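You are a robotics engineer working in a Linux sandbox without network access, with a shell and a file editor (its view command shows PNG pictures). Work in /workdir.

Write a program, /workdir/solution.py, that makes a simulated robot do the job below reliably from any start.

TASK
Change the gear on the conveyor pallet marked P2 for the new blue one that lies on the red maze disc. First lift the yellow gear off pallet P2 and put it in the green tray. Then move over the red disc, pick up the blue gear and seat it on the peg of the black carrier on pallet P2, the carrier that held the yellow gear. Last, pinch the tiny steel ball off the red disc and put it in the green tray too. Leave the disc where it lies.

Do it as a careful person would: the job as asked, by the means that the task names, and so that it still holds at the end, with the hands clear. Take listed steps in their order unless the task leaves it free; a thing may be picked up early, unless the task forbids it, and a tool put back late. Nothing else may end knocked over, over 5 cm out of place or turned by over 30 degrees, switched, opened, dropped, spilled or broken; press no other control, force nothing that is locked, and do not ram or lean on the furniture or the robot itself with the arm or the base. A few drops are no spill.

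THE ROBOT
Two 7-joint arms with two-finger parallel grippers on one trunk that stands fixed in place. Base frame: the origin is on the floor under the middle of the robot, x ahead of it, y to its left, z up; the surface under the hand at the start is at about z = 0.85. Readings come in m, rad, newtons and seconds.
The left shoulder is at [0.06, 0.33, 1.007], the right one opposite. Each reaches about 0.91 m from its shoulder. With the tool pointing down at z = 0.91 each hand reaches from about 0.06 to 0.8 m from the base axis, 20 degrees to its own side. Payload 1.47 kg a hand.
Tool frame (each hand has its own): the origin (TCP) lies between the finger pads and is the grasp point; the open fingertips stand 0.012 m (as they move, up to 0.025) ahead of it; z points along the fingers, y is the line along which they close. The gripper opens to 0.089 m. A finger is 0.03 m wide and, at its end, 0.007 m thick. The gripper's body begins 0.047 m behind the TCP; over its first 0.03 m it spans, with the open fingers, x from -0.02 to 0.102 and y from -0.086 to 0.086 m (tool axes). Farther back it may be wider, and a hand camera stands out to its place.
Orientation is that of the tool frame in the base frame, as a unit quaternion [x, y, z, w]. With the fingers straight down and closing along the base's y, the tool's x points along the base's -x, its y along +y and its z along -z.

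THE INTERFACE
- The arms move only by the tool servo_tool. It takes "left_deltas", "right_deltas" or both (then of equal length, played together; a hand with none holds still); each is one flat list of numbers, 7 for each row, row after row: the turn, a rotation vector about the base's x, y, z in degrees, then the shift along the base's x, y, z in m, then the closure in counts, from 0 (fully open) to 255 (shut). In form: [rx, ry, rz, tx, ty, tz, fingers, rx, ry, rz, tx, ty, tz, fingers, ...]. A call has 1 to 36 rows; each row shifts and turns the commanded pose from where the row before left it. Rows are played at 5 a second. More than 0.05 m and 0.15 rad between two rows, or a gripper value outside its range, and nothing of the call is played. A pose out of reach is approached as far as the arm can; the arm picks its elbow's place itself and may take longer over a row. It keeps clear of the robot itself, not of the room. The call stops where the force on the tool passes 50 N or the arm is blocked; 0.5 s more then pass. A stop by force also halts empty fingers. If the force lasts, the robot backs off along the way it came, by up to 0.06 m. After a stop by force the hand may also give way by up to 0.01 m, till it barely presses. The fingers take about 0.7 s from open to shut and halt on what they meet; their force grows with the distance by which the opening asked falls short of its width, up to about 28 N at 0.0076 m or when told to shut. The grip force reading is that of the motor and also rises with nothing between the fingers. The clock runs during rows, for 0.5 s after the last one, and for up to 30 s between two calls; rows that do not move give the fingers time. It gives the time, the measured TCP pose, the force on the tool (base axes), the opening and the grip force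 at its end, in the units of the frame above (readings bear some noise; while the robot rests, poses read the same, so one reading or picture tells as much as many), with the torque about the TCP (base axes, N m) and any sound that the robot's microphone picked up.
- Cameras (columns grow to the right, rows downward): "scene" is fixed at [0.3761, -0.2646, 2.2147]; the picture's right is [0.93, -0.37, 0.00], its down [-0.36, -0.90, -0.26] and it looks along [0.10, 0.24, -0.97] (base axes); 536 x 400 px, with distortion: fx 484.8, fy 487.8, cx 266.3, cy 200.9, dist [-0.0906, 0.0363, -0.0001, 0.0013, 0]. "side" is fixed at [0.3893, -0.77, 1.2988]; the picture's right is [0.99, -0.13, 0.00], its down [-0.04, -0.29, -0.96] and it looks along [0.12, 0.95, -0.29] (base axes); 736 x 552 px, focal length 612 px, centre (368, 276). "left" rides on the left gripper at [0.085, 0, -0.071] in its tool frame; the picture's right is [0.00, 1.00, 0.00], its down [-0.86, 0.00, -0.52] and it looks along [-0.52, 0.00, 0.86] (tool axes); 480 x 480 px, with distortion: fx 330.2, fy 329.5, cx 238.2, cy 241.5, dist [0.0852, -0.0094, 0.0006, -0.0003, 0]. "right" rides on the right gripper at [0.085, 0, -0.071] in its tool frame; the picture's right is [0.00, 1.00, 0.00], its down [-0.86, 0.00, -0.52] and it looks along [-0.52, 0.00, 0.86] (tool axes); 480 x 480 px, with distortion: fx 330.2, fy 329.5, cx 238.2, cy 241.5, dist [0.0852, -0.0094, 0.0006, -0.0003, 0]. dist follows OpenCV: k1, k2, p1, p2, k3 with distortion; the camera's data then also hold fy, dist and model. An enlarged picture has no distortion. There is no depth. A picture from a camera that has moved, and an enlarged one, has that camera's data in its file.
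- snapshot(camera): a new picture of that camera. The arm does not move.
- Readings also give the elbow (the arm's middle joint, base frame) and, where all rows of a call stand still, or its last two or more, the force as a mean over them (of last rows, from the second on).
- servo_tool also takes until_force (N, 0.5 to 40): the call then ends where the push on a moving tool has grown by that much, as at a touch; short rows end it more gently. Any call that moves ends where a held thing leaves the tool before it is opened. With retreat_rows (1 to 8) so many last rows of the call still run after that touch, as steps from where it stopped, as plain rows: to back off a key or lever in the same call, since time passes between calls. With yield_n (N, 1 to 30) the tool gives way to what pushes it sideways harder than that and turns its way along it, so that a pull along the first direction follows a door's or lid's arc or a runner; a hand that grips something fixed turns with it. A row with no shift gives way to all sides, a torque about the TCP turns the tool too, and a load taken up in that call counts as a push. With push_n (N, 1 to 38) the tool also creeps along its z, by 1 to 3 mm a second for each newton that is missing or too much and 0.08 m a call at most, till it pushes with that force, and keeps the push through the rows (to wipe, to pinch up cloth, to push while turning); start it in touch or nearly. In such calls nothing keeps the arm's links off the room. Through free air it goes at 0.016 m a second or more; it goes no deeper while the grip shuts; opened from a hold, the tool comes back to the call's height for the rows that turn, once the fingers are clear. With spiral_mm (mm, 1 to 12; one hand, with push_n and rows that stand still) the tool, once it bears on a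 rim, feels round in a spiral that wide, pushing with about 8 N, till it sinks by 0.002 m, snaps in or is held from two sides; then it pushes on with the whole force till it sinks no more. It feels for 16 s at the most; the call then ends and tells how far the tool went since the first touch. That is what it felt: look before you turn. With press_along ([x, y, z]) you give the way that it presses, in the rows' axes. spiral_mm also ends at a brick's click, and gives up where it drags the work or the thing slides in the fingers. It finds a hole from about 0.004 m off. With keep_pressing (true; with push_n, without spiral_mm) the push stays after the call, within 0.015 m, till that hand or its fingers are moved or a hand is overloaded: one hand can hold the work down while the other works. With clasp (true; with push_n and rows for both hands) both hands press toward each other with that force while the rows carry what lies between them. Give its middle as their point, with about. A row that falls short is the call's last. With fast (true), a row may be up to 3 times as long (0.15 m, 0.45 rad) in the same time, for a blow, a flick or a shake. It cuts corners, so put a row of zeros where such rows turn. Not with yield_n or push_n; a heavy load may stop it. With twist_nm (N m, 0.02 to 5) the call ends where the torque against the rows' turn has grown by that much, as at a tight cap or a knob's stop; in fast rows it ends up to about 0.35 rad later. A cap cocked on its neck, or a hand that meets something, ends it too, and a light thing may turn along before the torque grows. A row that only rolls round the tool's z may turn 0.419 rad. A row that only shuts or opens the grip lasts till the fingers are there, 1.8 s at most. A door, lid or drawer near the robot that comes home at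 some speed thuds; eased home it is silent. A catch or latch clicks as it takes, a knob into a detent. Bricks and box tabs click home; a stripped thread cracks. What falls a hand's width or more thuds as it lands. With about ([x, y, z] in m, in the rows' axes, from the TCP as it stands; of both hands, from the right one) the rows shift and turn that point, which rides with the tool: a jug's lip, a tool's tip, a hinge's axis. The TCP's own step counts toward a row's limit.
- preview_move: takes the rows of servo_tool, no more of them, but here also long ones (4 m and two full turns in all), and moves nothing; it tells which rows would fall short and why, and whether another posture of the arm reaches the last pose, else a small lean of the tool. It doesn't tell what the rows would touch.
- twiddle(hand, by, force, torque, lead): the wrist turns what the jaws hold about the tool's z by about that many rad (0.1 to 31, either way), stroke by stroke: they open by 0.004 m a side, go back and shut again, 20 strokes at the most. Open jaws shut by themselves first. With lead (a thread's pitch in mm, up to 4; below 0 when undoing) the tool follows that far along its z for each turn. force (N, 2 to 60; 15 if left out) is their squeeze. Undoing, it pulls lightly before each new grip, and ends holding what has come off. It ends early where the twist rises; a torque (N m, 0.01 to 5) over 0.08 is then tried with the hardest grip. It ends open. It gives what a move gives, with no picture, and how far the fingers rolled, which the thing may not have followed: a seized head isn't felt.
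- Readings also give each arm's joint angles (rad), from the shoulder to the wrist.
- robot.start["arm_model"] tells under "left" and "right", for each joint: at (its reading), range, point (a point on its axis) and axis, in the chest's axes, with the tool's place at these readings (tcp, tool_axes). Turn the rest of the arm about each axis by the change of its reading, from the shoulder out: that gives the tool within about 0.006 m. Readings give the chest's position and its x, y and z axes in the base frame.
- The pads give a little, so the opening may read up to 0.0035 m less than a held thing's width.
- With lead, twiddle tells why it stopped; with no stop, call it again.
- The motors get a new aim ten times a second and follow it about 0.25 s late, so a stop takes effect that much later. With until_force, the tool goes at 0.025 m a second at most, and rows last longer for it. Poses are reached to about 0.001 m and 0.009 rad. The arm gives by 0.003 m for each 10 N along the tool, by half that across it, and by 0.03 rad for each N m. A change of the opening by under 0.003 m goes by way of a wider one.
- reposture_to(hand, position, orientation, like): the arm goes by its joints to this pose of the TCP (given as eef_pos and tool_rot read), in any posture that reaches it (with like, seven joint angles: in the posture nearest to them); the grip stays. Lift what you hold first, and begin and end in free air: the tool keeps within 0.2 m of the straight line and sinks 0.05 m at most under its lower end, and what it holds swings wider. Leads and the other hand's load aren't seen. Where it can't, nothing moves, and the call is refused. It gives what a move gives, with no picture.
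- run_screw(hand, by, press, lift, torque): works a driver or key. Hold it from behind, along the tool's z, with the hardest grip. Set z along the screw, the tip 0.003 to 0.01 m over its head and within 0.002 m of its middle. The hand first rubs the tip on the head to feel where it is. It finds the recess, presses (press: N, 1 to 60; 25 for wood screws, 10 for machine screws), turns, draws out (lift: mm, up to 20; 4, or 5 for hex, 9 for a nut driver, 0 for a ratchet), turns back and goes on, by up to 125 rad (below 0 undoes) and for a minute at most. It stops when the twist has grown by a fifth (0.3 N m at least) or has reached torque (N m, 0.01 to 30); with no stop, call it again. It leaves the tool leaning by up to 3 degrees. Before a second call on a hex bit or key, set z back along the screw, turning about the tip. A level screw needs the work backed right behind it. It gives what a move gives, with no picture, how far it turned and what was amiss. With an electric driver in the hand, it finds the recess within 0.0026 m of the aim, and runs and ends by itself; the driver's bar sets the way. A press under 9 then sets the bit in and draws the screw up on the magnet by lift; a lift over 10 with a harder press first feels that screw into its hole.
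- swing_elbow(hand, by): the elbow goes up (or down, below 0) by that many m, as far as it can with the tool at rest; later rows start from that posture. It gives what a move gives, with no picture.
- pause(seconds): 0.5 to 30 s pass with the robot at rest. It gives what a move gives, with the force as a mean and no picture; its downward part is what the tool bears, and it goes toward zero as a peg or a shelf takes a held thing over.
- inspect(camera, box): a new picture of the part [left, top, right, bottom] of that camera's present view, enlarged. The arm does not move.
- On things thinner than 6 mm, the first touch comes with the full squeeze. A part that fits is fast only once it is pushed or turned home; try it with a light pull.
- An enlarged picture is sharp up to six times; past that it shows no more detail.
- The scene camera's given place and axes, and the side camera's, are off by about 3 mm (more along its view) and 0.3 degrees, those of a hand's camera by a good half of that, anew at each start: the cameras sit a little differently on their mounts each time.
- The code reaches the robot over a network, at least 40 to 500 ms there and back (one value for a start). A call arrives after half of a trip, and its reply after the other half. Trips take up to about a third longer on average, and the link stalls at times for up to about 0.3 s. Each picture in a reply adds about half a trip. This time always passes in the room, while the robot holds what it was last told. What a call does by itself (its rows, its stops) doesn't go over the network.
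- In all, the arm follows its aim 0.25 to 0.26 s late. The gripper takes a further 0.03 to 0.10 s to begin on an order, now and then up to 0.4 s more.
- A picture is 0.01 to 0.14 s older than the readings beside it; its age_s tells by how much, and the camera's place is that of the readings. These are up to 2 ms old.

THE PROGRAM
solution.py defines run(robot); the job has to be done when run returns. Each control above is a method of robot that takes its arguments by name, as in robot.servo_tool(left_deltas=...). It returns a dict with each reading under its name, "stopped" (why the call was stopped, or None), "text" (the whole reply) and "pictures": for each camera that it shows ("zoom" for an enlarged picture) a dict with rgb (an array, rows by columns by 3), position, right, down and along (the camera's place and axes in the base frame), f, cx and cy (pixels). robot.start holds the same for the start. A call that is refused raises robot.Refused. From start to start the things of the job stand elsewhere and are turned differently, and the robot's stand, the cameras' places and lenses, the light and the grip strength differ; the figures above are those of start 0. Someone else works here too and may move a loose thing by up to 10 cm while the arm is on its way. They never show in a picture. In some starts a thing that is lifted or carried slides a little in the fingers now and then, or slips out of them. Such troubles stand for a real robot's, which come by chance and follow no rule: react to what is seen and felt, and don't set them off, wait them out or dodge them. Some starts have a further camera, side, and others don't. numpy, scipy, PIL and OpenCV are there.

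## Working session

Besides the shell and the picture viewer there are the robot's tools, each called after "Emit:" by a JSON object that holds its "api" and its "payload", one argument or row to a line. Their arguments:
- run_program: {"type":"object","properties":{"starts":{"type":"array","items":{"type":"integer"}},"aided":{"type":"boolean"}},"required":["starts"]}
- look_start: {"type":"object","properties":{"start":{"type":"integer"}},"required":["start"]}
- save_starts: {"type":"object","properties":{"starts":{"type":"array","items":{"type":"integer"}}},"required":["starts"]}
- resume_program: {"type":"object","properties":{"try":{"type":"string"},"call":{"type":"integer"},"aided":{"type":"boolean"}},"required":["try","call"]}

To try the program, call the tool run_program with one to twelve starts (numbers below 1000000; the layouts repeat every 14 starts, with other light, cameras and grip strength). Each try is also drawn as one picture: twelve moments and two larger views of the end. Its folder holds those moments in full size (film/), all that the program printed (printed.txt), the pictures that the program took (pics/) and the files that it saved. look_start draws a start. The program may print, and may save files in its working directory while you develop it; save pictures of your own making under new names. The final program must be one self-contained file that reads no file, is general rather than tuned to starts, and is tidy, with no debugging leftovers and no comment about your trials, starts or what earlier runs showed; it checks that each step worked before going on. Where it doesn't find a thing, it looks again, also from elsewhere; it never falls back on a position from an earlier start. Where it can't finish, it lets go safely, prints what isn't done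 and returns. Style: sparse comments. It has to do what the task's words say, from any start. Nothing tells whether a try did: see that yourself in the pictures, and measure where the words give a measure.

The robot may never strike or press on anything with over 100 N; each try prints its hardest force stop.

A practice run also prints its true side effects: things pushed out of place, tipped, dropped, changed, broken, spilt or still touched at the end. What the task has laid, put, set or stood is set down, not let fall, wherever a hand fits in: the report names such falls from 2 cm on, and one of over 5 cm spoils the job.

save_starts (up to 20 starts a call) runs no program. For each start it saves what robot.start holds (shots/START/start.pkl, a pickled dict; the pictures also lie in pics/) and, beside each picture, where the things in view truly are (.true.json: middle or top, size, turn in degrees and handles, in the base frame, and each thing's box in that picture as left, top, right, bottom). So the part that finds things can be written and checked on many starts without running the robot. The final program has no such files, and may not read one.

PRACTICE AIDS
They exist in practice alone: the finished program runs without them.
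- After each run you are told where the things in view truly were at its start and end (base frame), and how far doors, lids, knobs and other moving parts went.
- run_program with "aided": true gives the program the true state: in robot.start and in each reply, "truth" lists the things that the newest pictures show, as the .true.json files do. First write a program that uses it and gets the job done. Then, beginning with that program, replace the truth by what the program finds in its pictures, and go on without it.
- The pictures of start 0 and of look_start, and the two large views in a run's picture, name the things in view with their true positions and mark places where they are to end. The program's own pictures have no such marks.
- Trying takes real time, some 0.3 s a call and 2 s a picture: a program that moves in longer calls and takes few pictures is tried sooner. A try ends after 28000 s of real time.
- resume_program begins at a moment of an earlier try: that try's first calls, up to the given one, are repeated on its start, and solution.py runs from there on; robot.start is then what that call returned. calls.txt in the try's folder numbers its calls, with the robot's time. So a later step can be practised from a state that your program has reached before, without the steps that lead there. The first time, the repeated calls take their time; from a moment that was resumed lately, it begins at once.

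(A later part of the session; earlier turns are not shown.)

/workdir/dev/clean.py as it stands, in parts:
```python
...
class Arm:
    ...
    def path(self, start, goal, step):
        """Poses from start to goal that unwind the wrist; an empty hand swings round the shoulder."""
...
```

```bash
cd /workdir && sed -n 931,1404p solution.py
```

```text
# ---------------------------------------------------------------- the job

ATTEMPTS = 12


class Job:
    def __init__(self, robot):
        self.robot, self.cell = robot, Cell()
        readings = dict(robot.start)
        self.arms = [Arm(robot, name, readings, self.cell) for name in ("left", "right")]
        self.placed, self.false_balls = set(), []

    def call_on(self, arm):
        """Clear the way for one arm, or for none."""
        for other in self.arms:
            if other is not arm or (arm.twisted and not arm.load):
                other.park()
        return arm

    # ---- finding

    def overview(self, parts):
        """Get rough places from the fixed cameras, with the arms out of the way; tells whether all were found."""
        self.call_on(None)
        for camera in ("scene", "side"):
            if parts and camera in self.robot.start["pictures"]:
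                view = View(self.robot.snapshot(camera=camera)["pictures"][camera])
                parts = [part for part in parts if not self.see_roughly(part, view)]
        return not parts

    def see_roughly(self, part, view):
        def at_level(level):
            return detect(part, view, level + part.height / 2, level + part.height / 2, *WORKSPACE)

        if part.teeth and CARRIER in self.cell:
            thing = at_level(self.cell.seat[2])
            if thing is None or self.cell.off_conveyor(thing.centre) > BENCH_BACK:
                thing = at_level(BENCH + 0.01)
        else:
            thing = at_level(BENCH + {YELLOW: CONVEYOR_ABOVE_BENCH, BLUE: DISC.height}.get(part, 0))
        if thing:
            self.cell[part] = thing
        return bool(thing)

    def viewpoint(self, arms, target, distance, like=None):
        """An arm and a pose from which its camera sees a target clear of the fingers and what they hold."""
        options = []
        for arm in arms:
            off_axis = np.radians(12 if arm.load else 27)
            aim = CAMERA + distance * np.array([-np.sin(off_axis), 0, np.cos(off_axis)])
            turns, tilts = np.mgrid[-90:91:15, 4:45:8].reshape(2, -1)
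            axes = np.array([tool_axes(arm.bearing(target) + turn, tilt) for turn, tilt in zip(turns, tilts)])
            if like is None:
                cost = ((tilts - np.degrees(off_axis)) / 15) ** 2
            else:
                axes = np.vstack([axes, [like]])
                cost = turn_between(axes, like) / 10
            poses = Pose(target - axes @ aim, axes)
            cost += arm.rate(poses, arm.hull() if arm.load else gripper_hull(OPEN), lift=False) + 2 * arm.parked
            options.append((cost.min(), arm, poses.pick(cost.argmin())))
        cost, arm, pose = min(options, key=lambda option: option[0])
        if not np.isfinite(cost):
            raise NoView("no hand can get a view of the place")
        return arm, pose

    def look_at(self, target, distance, arms=None, like=None):
        arm, pose = self.viewpoint(arms or self.arms, target, distance, like)
        self.call_on(arm).travel(pose, 0.03)
        if not arm.load:
            arm.set_fingers(OPEN)
        return arm, arm.look()

    def see(self, part, view):
        """Update a part's place from a hand's picture; tells whether it is there."""
        known = self.cell[part]
        if part.teeth:
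            thing = see_gear(view, known)
        elif part is DISC:
            thing = see_disc(view, known)
        else:
            thing = detect(part, view, known.centre[2], known.centre[2], known.centre, 0.25, known)
        if thing is None:
            return False
        as_known = np.linalg.norm(thing.centre - known.centre) < 0.005
        if thing.support < (0.2 if not part.teeth else 0.35 if as_known else 0.5):
            return False
        self.cell[part] = thing
        return True

    def find(self, part):
        """Look at a part from close by, searching for it if it is not where it was."""
        distance = 0.14 + 1.9 * part.radius
        for search in (lambda: part in self.cell, lambda: self.overview([part]), lambda: self.sweep(part)):
            with suppress(NoView):
                if search():
                    view = self.look_at(self.cell[part].centre, distance)[1]
                    if self.see(part, view):
                        return view
        raise Trouble(f"the {part.name} is not to be seen")

    def sweep(self, part):
        """Search the bench and the conveyor's near side with the hands' cameras."""
        return any(self.see_roughly(part, self.look_at(np.array([x, y, BENCH + 0.08]), 0.42)[1])
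                   for x, y in ((0.55, -0.1), (0.5, 0.2), (0.45, 0.45), (0.35, 0.05), (0.4, -0.35)))

    def find_with(self, arm, part, distance, like=None):
        """Look for the tray or the carrier past what the hand holds."""
        for farther in (0, 0.05, 0.12):
            view = self.look_at(self.cell[part].centre, distance + farther, [arm], like)[1]
            self.see_load(arm, view)
            if self.see(part, view):
                return
        raise Trouble(f"the {part.name} is not to be seen")

    def see_load(self, arm, view):
        """Measure how a gear lies in the fingers; it may have slid."""
        if arm.load.part.teeth:
            arm.load = hold_on(see_held_gear(view, arm.held()), arm.pose)

    def check_tray(self, arm, view):
        """Make sure from right above that the tray still stands where it was measured from farther off."""
        known = self.cell[TRAY]
        if self.see(TRAY, view) and apart(self.cell[TRAY].centre, known.centre) < 0.01:
            self.cell[TRAY] = known
            return
        self.find_with(arm, TRAY, 0.34)
        if YELLOW in self.placed:
            self.find_with(arm, YELLOW, 0.26)

    def see_ball(self, arm, view, radius, least):
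        """Update the ball's place from an enlarged picture of where it should be; tells whether it is there."""
        known = self.cell[BALL].centre
        places, trust = self.cell.ball_places(known, radius, 0.0004)
        centre, score = peak(ball_scores(arm.look_closely(view, known, radius + 0.015), places) * trust, places)
        if score > least:
            self.cell[BALL] = Thing(BALL, centre, yawed(0), score)
        return score > least

    def scan_for_ball(self, middle):
        """Look at an area from several sides: glare and screws under the disc's cover do not agree between them."""
        places, trust = self.cell.ball_places(middle, 0.11, 0.0007)
        for miss in self.false_balls:
            trust[np.linalg.norm(places - miss, axis=-1) < 0.006] *= 0.8
        arm, scores = self.viewpoint(self.arms, middle, 0.24)[0], []
        for turn, tilt in ((0, 27), (-70, 8), (0, 4), (70, 8), (35, 20), (-35, 36)):
            view = self.look_at(middle, 0.24, [arm], tool_axes(arm.bearing(middle) + turn, tilt))[1]
            scores.append(cv2.dilate(ball_scores(arm.look_closely(view, middle, 0.115), places), np.ones((5, 5))))
            if len(scores) > 2:
                centre, score = peak(np.sort(scores, axis=0)[-2:].mean(0) * trust, places)
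                if score > 0.5:
                    break
        return Thing(BALL, centre, yawed(0), score)

    def find_ball(self):
        """Look where the ball was last; else search the disc, the tray and the bench, nearest first."""
        if BALL in self.cell and self.see_ball(*self.look_at(self.cell[BALL].centre, 0.22), 0.03, 0.42):
            return
        self.find(DISC)
        disc, tray = self.cell[DISC], self.cell[TRAY]
        areas = [self.cell.pop(BALL).centre] if BALL in self.cell else []
        areas += [disc.centre + UP * DISC.height / 2, tray.centre - UP * TRAY.height / 2]
        areas += [spot for spot in self.cell.on_bench(disc.centre, np.arange(-0.45, 0.61, 0.15), (0.05, -0.08))
                  if abs(spot[1]) < 0.55]
        found = []
        for area in sorted(areas, key=lambda area: apart(area, areas[0])):
            found.append(self.scan_for_ball(area))
            if found[-1].support > 0.5:
                break
        ball = max(found, key=lambda ball: ball.support)
        if ball.support < 0.28:
            raise Trouble("the steel ball is not to be seen")
        self.cell[BALL] = ball

    # ---- planning

    def tray_spots(self, part, alongs, acrosses):
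        z = TRAY_FLOOR + (part.height - TRAY.height) / 2
        return frame(self.cell[TRAY]).carry(np.array([[x, y, z] for x in alongs for y in acrosses]))

    def goals(self, part):
        """Where a part's middle may end."""
        if part is BLUE:
            return [self.cell.seat + UP * BLUE.height / 2]
        if part is YELLOW:
            return self.tray_spots(YELLOW, np.linspace(-0.036, 0.036, 9), (-0.01, 0, 0.01))
        return [spot for spot in self.tray_spots(BALL, np.linspace(-0.07, 0.07, 21), (-0.016, 0, 0.016))
                if YELLOW not in self.cell or apart(spot, self.cell[YELLOW].centre) > YELLOW.radius + 0.018]

    def resting_places(self, part):
        """Free places on the bench, in line with the disc."""
        spots = self.cell.on_bench(self.cell[DISC].centre, np.arange(-0.3, 0.31, 0.04), (0, -0.04))
        others = [thing for thing in self.cell.values() if thing.part is not part]
        return [spot + UP * part.height / 2 for spot in spots
                if all(thing.outside(spot) > part.radius + 0.015 for thing in others)]

    def plan(self, part, cramped):
        """The arm and holds with which to take a part, and a place on the bench if it has to change hands or grip."""
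        ways = [(arm, tilt) for arm in self.arms for tilt in grip_tilts(part)]
        hull, grips = grip_hull(part), {tilt: holds(part, tilt, cramped) for tilt in grip_tilts(part)}

        def taking(place):
            return np.array([arm.rate(place.then(grips[tilt]), hull, part).min() + ((tilt - 22) / 25) ** 2
                             for arm, tilt in ways])

        def leaving(spots, wanted):
            return np.array([arm.rate(placings(Load(part, grips[tilt].pick(0)), spots), hull, part).min()
                             if want else np.inf for (arm, tilt), want in zip(ways, wanted)])

        first = taking(frame(self.cell[part]))
        last = leaving(self.goals(part), [tilt < STEEPEST_FLAT_HOLD for _, tilt in ways])
        options = [(first + last, 0.0, None)]
        if (first + last).min() > 8:
            for spot in self.resting_places(part):
                onward = 4 + (taking(Pose(spot, yawed(0))) + last).min()
                options.append((first + leaving([spot], np.isfinite(first)), onward, spot))
        costs, onward, spot = min(options, key=lambda option: option[0].min() + option[1])
        arm, tilt = ways[costs.argmin()]
        return (arm, grips[tilt], spot) if np.isfinite(costs.min() + onward) else None

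    # ---- handling

    def home_in(self, arm, aim, height):
        """Hover over the pose that `aim` gives, until a picture from there bears it out."""
        goal = aim(None, None)
        for _ in range(5):
            arm.travel(goal.backed(height))
            goal, before = aim(arm.look(), goal), goal
            if alike(goal, before):
                return goal
        raise Trouble("the goal does not stay put")

    def take_gear(self, arm, part, grips):
        def aim(view, like):
            if view and not self.see(part, view):
                raise arm.blocked(like, f"does not see the {part.name} under it")
            return arm.choose(frame(self.cell[part]).then(grips), grip_hull(part), part, like)

        above = self.cell[part].half_height + 0.0195
        self.call_on(arm).set_fingers(OPEN)
        grasp = self.home_in(arm, aim, above + 0.021)
        arm.line_up(grasp.backed(above), 0.003)
        grasp, before = aim(arm.look(), grasp), grasp
        if not alike(grasp, before):
            raise Trouble(f"the {part.name} has moved")
        arm.set_fingers(opening(part))
        arm.settle(grasp.backed(above), 0.0012)
        if arm.lower(grasp, 6) and arm.pose.position[2] > grasp.position[2] + 0.005:
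            raise arm.blocked(grasp, f"came down on the {part.name}")
        arm.set_fingers(0)
        if abs(arm.width - 1.9 * part.radius) > 0.008:
            raise arm.blocked(grasp, f"missed the {part.name}")
        arm.load = taken = hold_on(self.cell.pop(part), arm.pose)
        arm.rise(PEG_HEIGHT + 0.01)
        self.see_load(arm, arm.look())
        if np.linalg.norm(arm.load.hold.position - taken.hold.position) > 0.013:
            arm.lower(grasp, 3.5, 0.0025)
            arm.let_go(opening(part))
            raise Trouble(f"the {part.name} slid to the fingertips and was put back")

    def take_ball(self, arm, grips):
        def doubt(pinch, reason):
            self.false_balls.append(self.cell.pop(BALL).centre)
            return arm.blocked(pinch, reason)

        def aim(view, like):
            if view and not self.see_ball(arm, view, 0.007, 0.28):
                raise doubt(like, "does not see the steel ball under it")
            return arm.choose(frame(self.cell[BALL]).then(grips), grip_hull(BALL), BALL, like)

        self.call_on(arm).set_fingers(opening(BALL))
        pinch = self.home_in(arm, aim, 0.035)
        arm.line_up(pinch.raised(0.014), 0.0012)
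        if not arm.lower(pinch.raised(-0.01), 3, 0.002) or arm.pose.position[2] > pinch.position[2] + 0.006:
            raise arm.blocked(pinch, "did not come down beside the steel ball")
        arm.set_fingers(0)
        if abs(arm.width - 2 * BALL_RADIUS) > BALL_RADIUS:
            raise doubt(pinch, "missed the steel ball")
        arm.load = hold_on(self.cell.pop(BALL)._replace(axes=yawed(tool_turn(pinch.axes))), pinch)
        arm.rise(0.015)

    def start_of_shift(self, part, starts, shift, width):
        """Bring the hand that can best shift a part over the best of the poses to start from."""
        ends, hull = Pose(starts.position + shift, starts.axes), gripper_hull(width)
        costs = {arm: arm.rate(starts, hull, part) + arm.rate(ends, hull, part) for arm in self.arms}
        arm = min(costs, key=lambda arm: costs[arm].min())
        if not np.isfinite(costs[arm].min()):
            raise Trouble(f"no hand can get at the {part.name}")
        start = starts.pick(costs[arm].argmin())
        self.call_on(arm).set_fingers(width)
        arm.travel(start.backed(self.cell[part].top - start.position[2] + HOVER))
        return arm, start

    def draw_clear(self, part):
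        """Slide a lying gear to where the fingers fit round it, with the shut fingertips' corner in its bore."""
        gear, shift = self.cell[part], self.cell.way_out(part)
        bore = gear.centre + gear.axes[:, 2] * (part.height / 2 - 0.004)
        axes = np.array([tool_axes(azimuth(shift) + turn, tilt) @ yawed(roll)
                         for turn in range(60, 301, 15) for tilt in (22, 34, 46, 54) for roll in (0, -50, 50)])
        corners = np.array([way @ [-0.013, -0.01 * way[2, 1], fingertip(0)] for way in axes])
        arm, touch = self.start_of_shift(part, Pose(bore - corners, axes), shift, 0)
        arm.line_up(touch.raised(0.012))
        if not arm.lower(touch.raised(-0.012), 3, 0.002):
            raise arm.blocked(touch, f"did not meet the {part.name}")
        arm.play(arm.path(arm.pose, Pose(arm.pose.position + shift, touch.axes), 0.004), until_force=12)
        arm.rise(0.03)

    def lift_clear(self, part):
        """Pinch a standing gear by its faces, and stand it where the fingers fit round its teeth."""
        shift, width = self.cell.way_out(part), part.height + 0.02
        grips = stack([Pose(0.012 * way, np.column_stack([np.cross(way, face), face, -way]))
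                       for way in map(heading, range(0, 360, 10)) for face in (UP, -UP)])
        arm, pinch = self.start_of_shift(part, frame(self.cell[part]).then(grips), shift, width)
        if arm.lower(pinch, 4):
            raise arm.blocked(pinch, f"came down on the {part.name}")
        arm.set_fingers(0)
        if abs(arm.width - part.height) > 0.008:
            raise arm.blocked(pinch, f"missed the {part.name}")
        arm.rise(0.01)
        goal = Pose(pinch.position + shift, pinch.axes)
        arm.play(arm.path(arm.pose, goal.raised(0.01), 0.004), until_force=12)
        arm.lower(arm.pose.raised(-0.045), 3.5, 0.0025)
        arm.set_fingers(width)
        arm.lower(arm.pose.backed(HOVER), 20)

    def hover_with_load(self, arm, spots, height, over_tray=False):
        def aim(view, like):
            if view:
                self.see_load(arm, view)
                if over_tray:
                    self.check_tray(arm, view)
            return arm.choose(placings(arm.load, spots()), grip_hull(arm.load.part), like=like)

        return self.home_in(arm, aim, height)

    def set_down(self, arm, spots, in_tray=False):
        goal = self.hover_with_load(arm, spots, TRAY.height + ROOM_TO_TRAVEL if in_tray else 0.04, in_tray)
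        arm.line_up(goal.raised(0.015), 0.003)
        if not arm.lower(goal.raised(-0.015), 3.5, 0.0025) or arm.pose.position[2] > goal.position[2] + 0.014:
            raise arm.blocked(goal, f"could not set the {arm.load.part.name} down")
        arm.let_go(opening(arm.load.part))

    def seat(self, arm):
        def seated():
            return arm.pose.position[2] < goal.position[2] + PEG_HEIGHT / 2

        hover = PEG_HEIGHT + ROOM_TO_TRAVEL + 0.003
        for _ in range(2):
            goal = arm.choose(placings(arm.load, self.goals(BLUE)), grip_hull(BLUE))
            arm.travel(Pose(goal.position + hover * UP - 0.045 * heading(tool_turn(goal.axes)), goal.axes))
            view = arm.look()
            self.see_load(arm, view)
            if not self.see(CARRIER, view):
                self.find_with(arm, CARRIER, 0.21, goal.axes)
            goal = self.hover_with_load(arm, lambda: self.goals(BLUE), hover)
            arm.line_up(goal.raised(PEG_HEIGHT + 0.005), 0.0009)
            if arm.lower(goal.raised(-0.01), 6, 0.003) and not seated():
                arm.feel_for_hole()
            if seated():
                return arm.let_go(opening(BLUE))
            arm.rise(0.02)
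        raise arm.blocked(goal, "does not get the blue gear onto the peg")

    def move(self, part):
        """Bring a part from wherever it lies to its place, and look at it there."""
        for _ in range(5):
            if part is BALL:
                self.find_ball()
            else:
                self.find(part)
            if part in self.placed and self.in_place(part):
                return
            self.placed.discard(part)
            thing = self.cell[part]
            if self.cell[TRAY].outside(thing.centre) < part.radius:
                self.find(TRAY)
            can_shift, lying = part.teeth and thing.foot < BENCH + 0.04, thing.lean < 45
            under_brackets = self.cell.off_conveyor(thing.centre) < BRACKET_REACH + part.radius + 0.005
            plan = None if can_shift and lying and under_brackets else self.plan(part, cramped=False)
            if plan is None and can_shift:
                (self.draw_clear if lying else self.lift_clear)(part)
                continue
            plan = plan or self.plan(part, cramped=True)
            if plan is None:
                raise Trouble(f"no hand can bring the {part.name} to its place")
            arm, grips, rest = plan
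            if part is BALL:
                self.take_ball(arm, grips)
            else:
                self.take_gear(arm, part, grips)
            if rest is not None:
                self.set_down(arm, lambda: [rest])
                continue
            if part is BLUE:
                self.seat(arm)
            else:
                self.set_down(arm, lambda: self.goals(part), in_tray=True)
            self.placed.add(part)
        raise Trouble(f"the {part.name} does not come to rest in its place")

    # ---- checking

    def in_tray(self, part):
        tray, centre = self.cell[TRAY], self.cell[part].centre
        return tray.outside(centre) < -TRAY_WALL and centre[2] < tray.top - 0.015

    def in_place(self, part):
        thing, seat = self.cell[part], self.cell.seat
        if part is BLUE:
            return apart(thing.centre, seat) < 0.008 and abs(thing.foot - seat[2]) < 0.008 and thing.lean < 6
        return self.in_tray(part) and thing.lean < 6

    # ---- the steps

    def survey(self):
        self.overview([YELLOW, BLUE, TRAY, DISC])
        self.find(TRAY)
        view = self.find(YELLOW)
        seat = self.cell[YELLOW].centre - UP * YELLOW.height / 2
        self.cell[CARRIER] = Thing(CARRIER, seat - UP * CARRIER.height / 2, yawed(carrier_direction(view, seat)), 0)
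        for part in (DISC, BLUE):
            if part not in self.cell:
                self.find(part)

    def fit_blue(self):
        if BLUE not in self.placed:
            self.find(DISC)
        self.move(BLUE)

    def finish(self):
        """Clear the hands, and look once more at whatever no longer seems to be where it was left."""
        for part in (YELLOW, BLUE):
            left = self.cell[part]
            there = self.overview([part]) and apart(self.cell[part].centre, left.centre) < 0.04
            self.cell[part] = left
            if not (there and part in self.placed):
                self.move(part)
        self.call_on(None)

    def free_hands(self):
        for arm in self.arms:
            if arm.load:
                self.set_down(arm, lambda: self.resting_places(arm.load.part))
            else:
                arm.set_fingers(min(OPEN, arm.width + 0.016))

    def withdraw(self):
        self.free_hands()
        self.call_on(None)

    def do(self, step):
        """Carry out a step, trying again after setbacks; tells whether it worked."""
        for attempt in range(ATTEMPTS):
            try:
                if attempt:
                    self.free_hands()
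                step()
                return True
            except (Trouble, ValueError, self.robot.Refused) as trouble:
                print(f"Setback: {trouble}")
        return False


def run(robot):
    job = Job(robot)
    steps = [("find the gears, the tray and the disc", job.survey),
             ("put the yellow gear in the tray", lambda: job.move(YELLOW)),
             ("seat the blue gear on the peg", job.fit_blue),
             ("put the steel ball in the tray", lambda: job.move(BALL)),
             ("check the result with the hands clear", job.finish)]
    for index, (_, step) in enumerate(steps):
        if not job.do(step):
            job.do(job.withdraw)
            print("Not done:", "; ".join(name for name, _ in steps[index:]))
            return
```

```bash
cd /workdir && sed -n 60,86p runs/045_start216/calls.txt | cut -c1-170; echo -----; sed -n 55,105p runs/045_start217/calls.txt | cut -c1-170
python3 - <<'E'
import cv2, numpy as np, glob, os
def sheet(run, names, out):
    ims=[]
    for n in names:
        im=cv2.imread(f'runs/{run}/pics/{n}')
        im=cv2.resize(im,(400,400)); cv2.putText(im,n,(5,20),0,0.6,(0,255,255),2); ims.append(im)
    while len(ims)%4: ims.append(np.zeros_like(ims[0]))
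    cv2.imwrite(out,np.vstack([np.hstack(ims[i:i+4]) for i in range(0,len(ims),4)]))
sheet('045_start216',['067_left.png','071_right.png','074_right.png','076_right.png','078_right.png','081_right.png','087_right.png','092_right.png'],'/tmp/s216.png')
n=[os.path.basename(p) for p in sorted(glob.glob('runs/045_start217/pics/*.png')) if 58<=int(os.path.basename(p)[:3])<=105]
print(n); sheet('045_start217',n[:16],'/tmp/s217.png')
E
```

```text
60 155.7 s snapshot
61 157.3 s servo_tool
62 158.9 s servo_tool
63 159.2 s snapshot
64 160.6 s servo_tool
65 163.3 s servo_tool
66 165.1 s servo_tool
67 167.3 s servo_tool
68 167.5 s snapshot
69 172.2 s servo_tool
70 172.5 s snapshot
71 174.5 s servo_tool
72 174.8 s snapshot
73 176.7 s servo_tool
74 178.2 s servo_tool
75 181.3 s servo_tool
76 182.5 s servo_tool
77 184.8 s servo_tool
78 191.8 s servo_tool
79 195.8 s reposture_to
80 201.9 s servo_tool
81 203.0 s servo_tool
82 203.2 s snapshot
83 206.1 s servo_tool
84 206.4 s snapshot
85 207.9 s servo_tool
86 208.2 s snapshot
-----
55 120.2 s servo_tool
56 125.8 s servo_tool
57 125.8 s snapshot
58 127.3 s servo_tool
59 128.7 s servo_tool
60 128.7 s snapshot
61 129.9 s servo_tool
62 132.4 s servo_tool
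63 133.9 s servo_tool
64 135.8 s servo_tool
65 135.9 s snapshot
66 139.2 s servo_tool
67 139.2 s snapshot
68 140.9 s servo_tool
69 142.2 s servo_tool
70 144.6 s servo_tool
71 145.7 s servo_tool
72 147.9 s servo_tool
73 150.9 s servo_tool
74 151.8 s servo_tool
75 151.9 s snapshot
76 154.1 s servo_tool
77 154.1 s snapshot
78 155.5 s servo_tool
79 155.5 s snapshot
80 157.1 s servo_tool
81 158.2 s servo_tool
82 158.3 s snapshot
83 159.4 s servo_tool
84 162.1 s servo_tool
85 163.7 s servo_tool
86 165.7 s servo_tool
87 165.7 s snapshot
88 171.5 s servo_tool
89 171.5 s snapshot
90 173.8 s servo_tool
91 173.9 s snapshot
92 176.7 s servo_tool
93 177.9 s servo_tool
94 181.0 s servo_tool
95 181.9 s servo_tool
96 184.1 s servo_tool
97 186.6 s servo_tool
98 188.3 s servo_tool
99 188.3 s snapshot
100 190.9 s servo_tool
101 191.0 s snapshot
102 192.4 s servo_tool
103 192.5 s snapshot
104 192.6 s inspect
105 196.2 s servo_tool
['064_left.png', '066_left.png', '069_left.png', '073_right.png', '077_right.png', '083_right.png', '085_right.png', '094_right.png', '097_right.png', '099_right.png', '102_right.png']
```

View /tmp/s216.png

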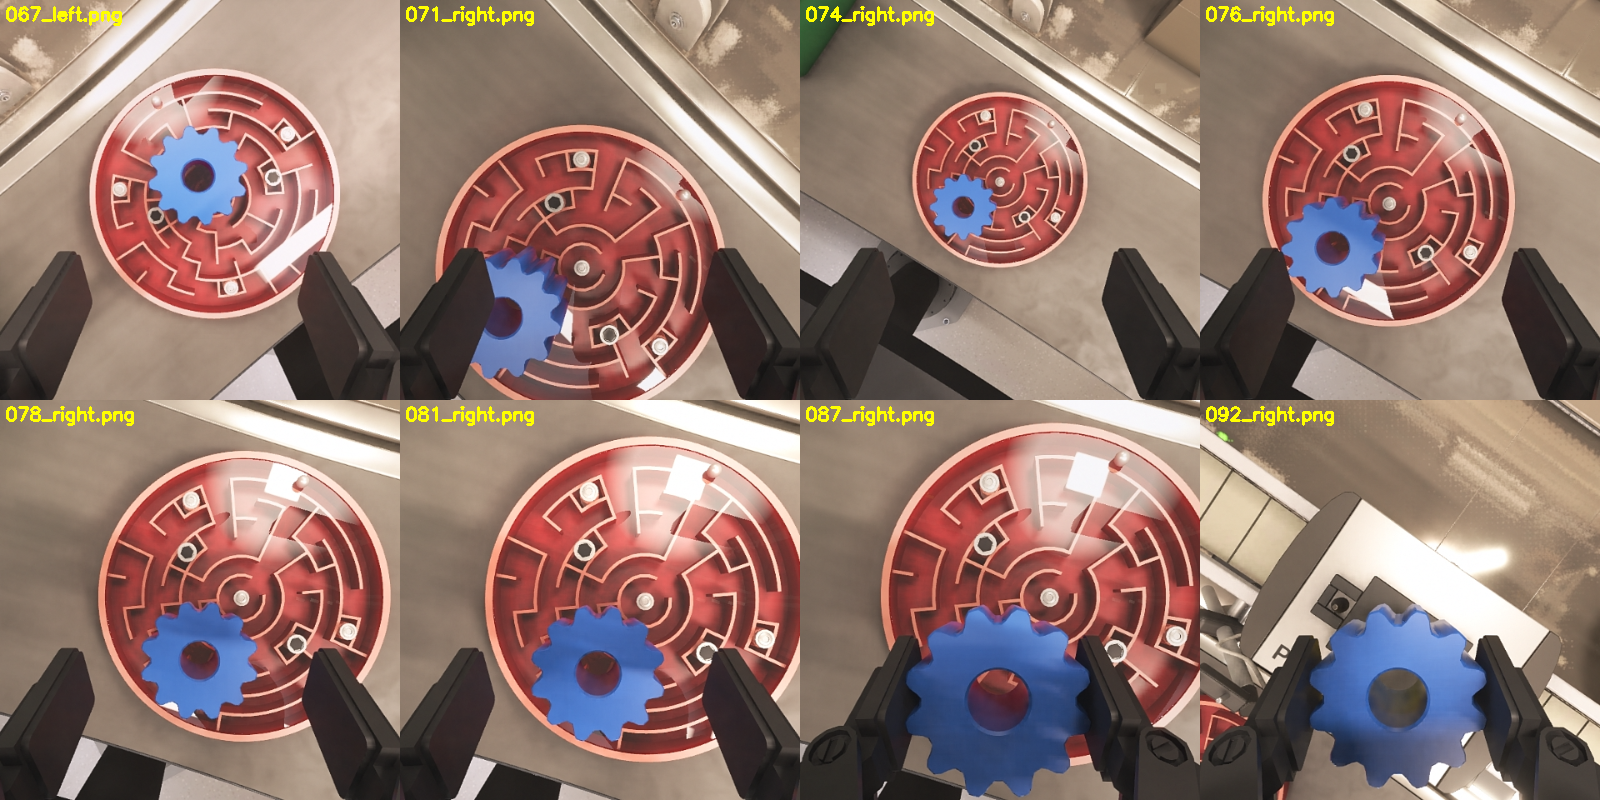

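View /tmp/s217.png

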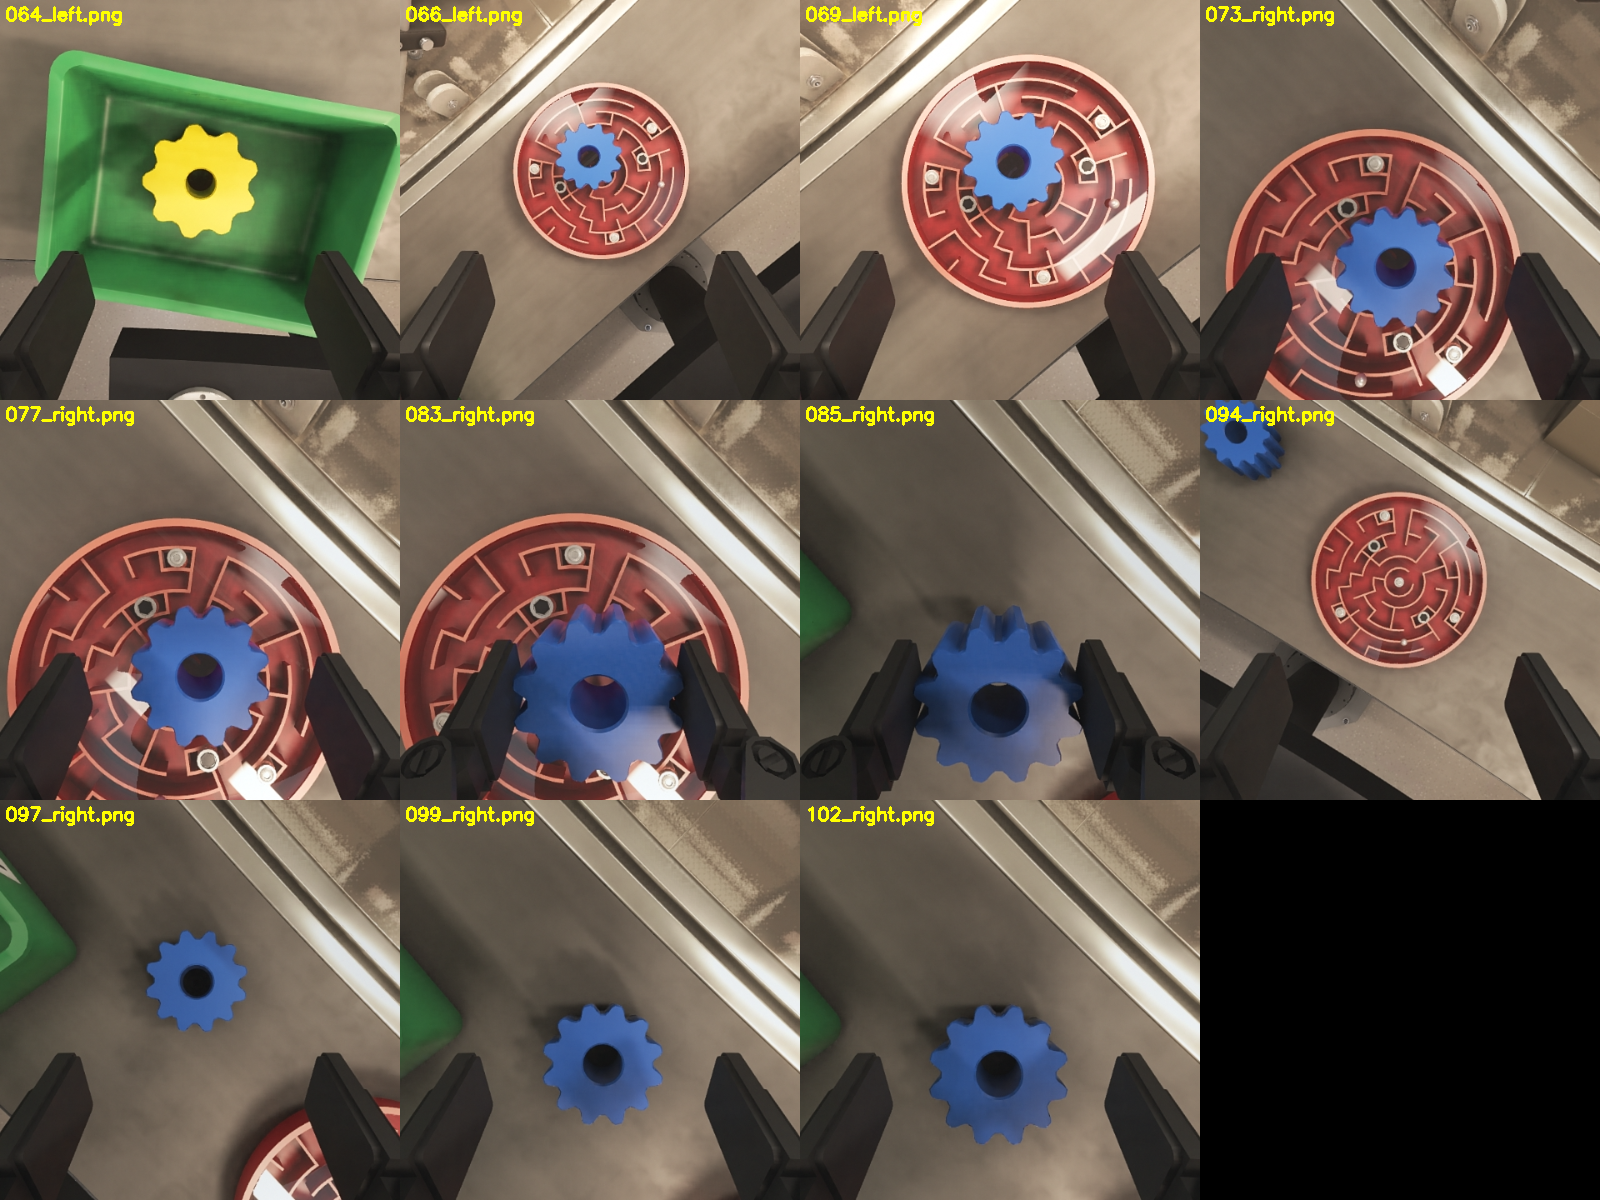

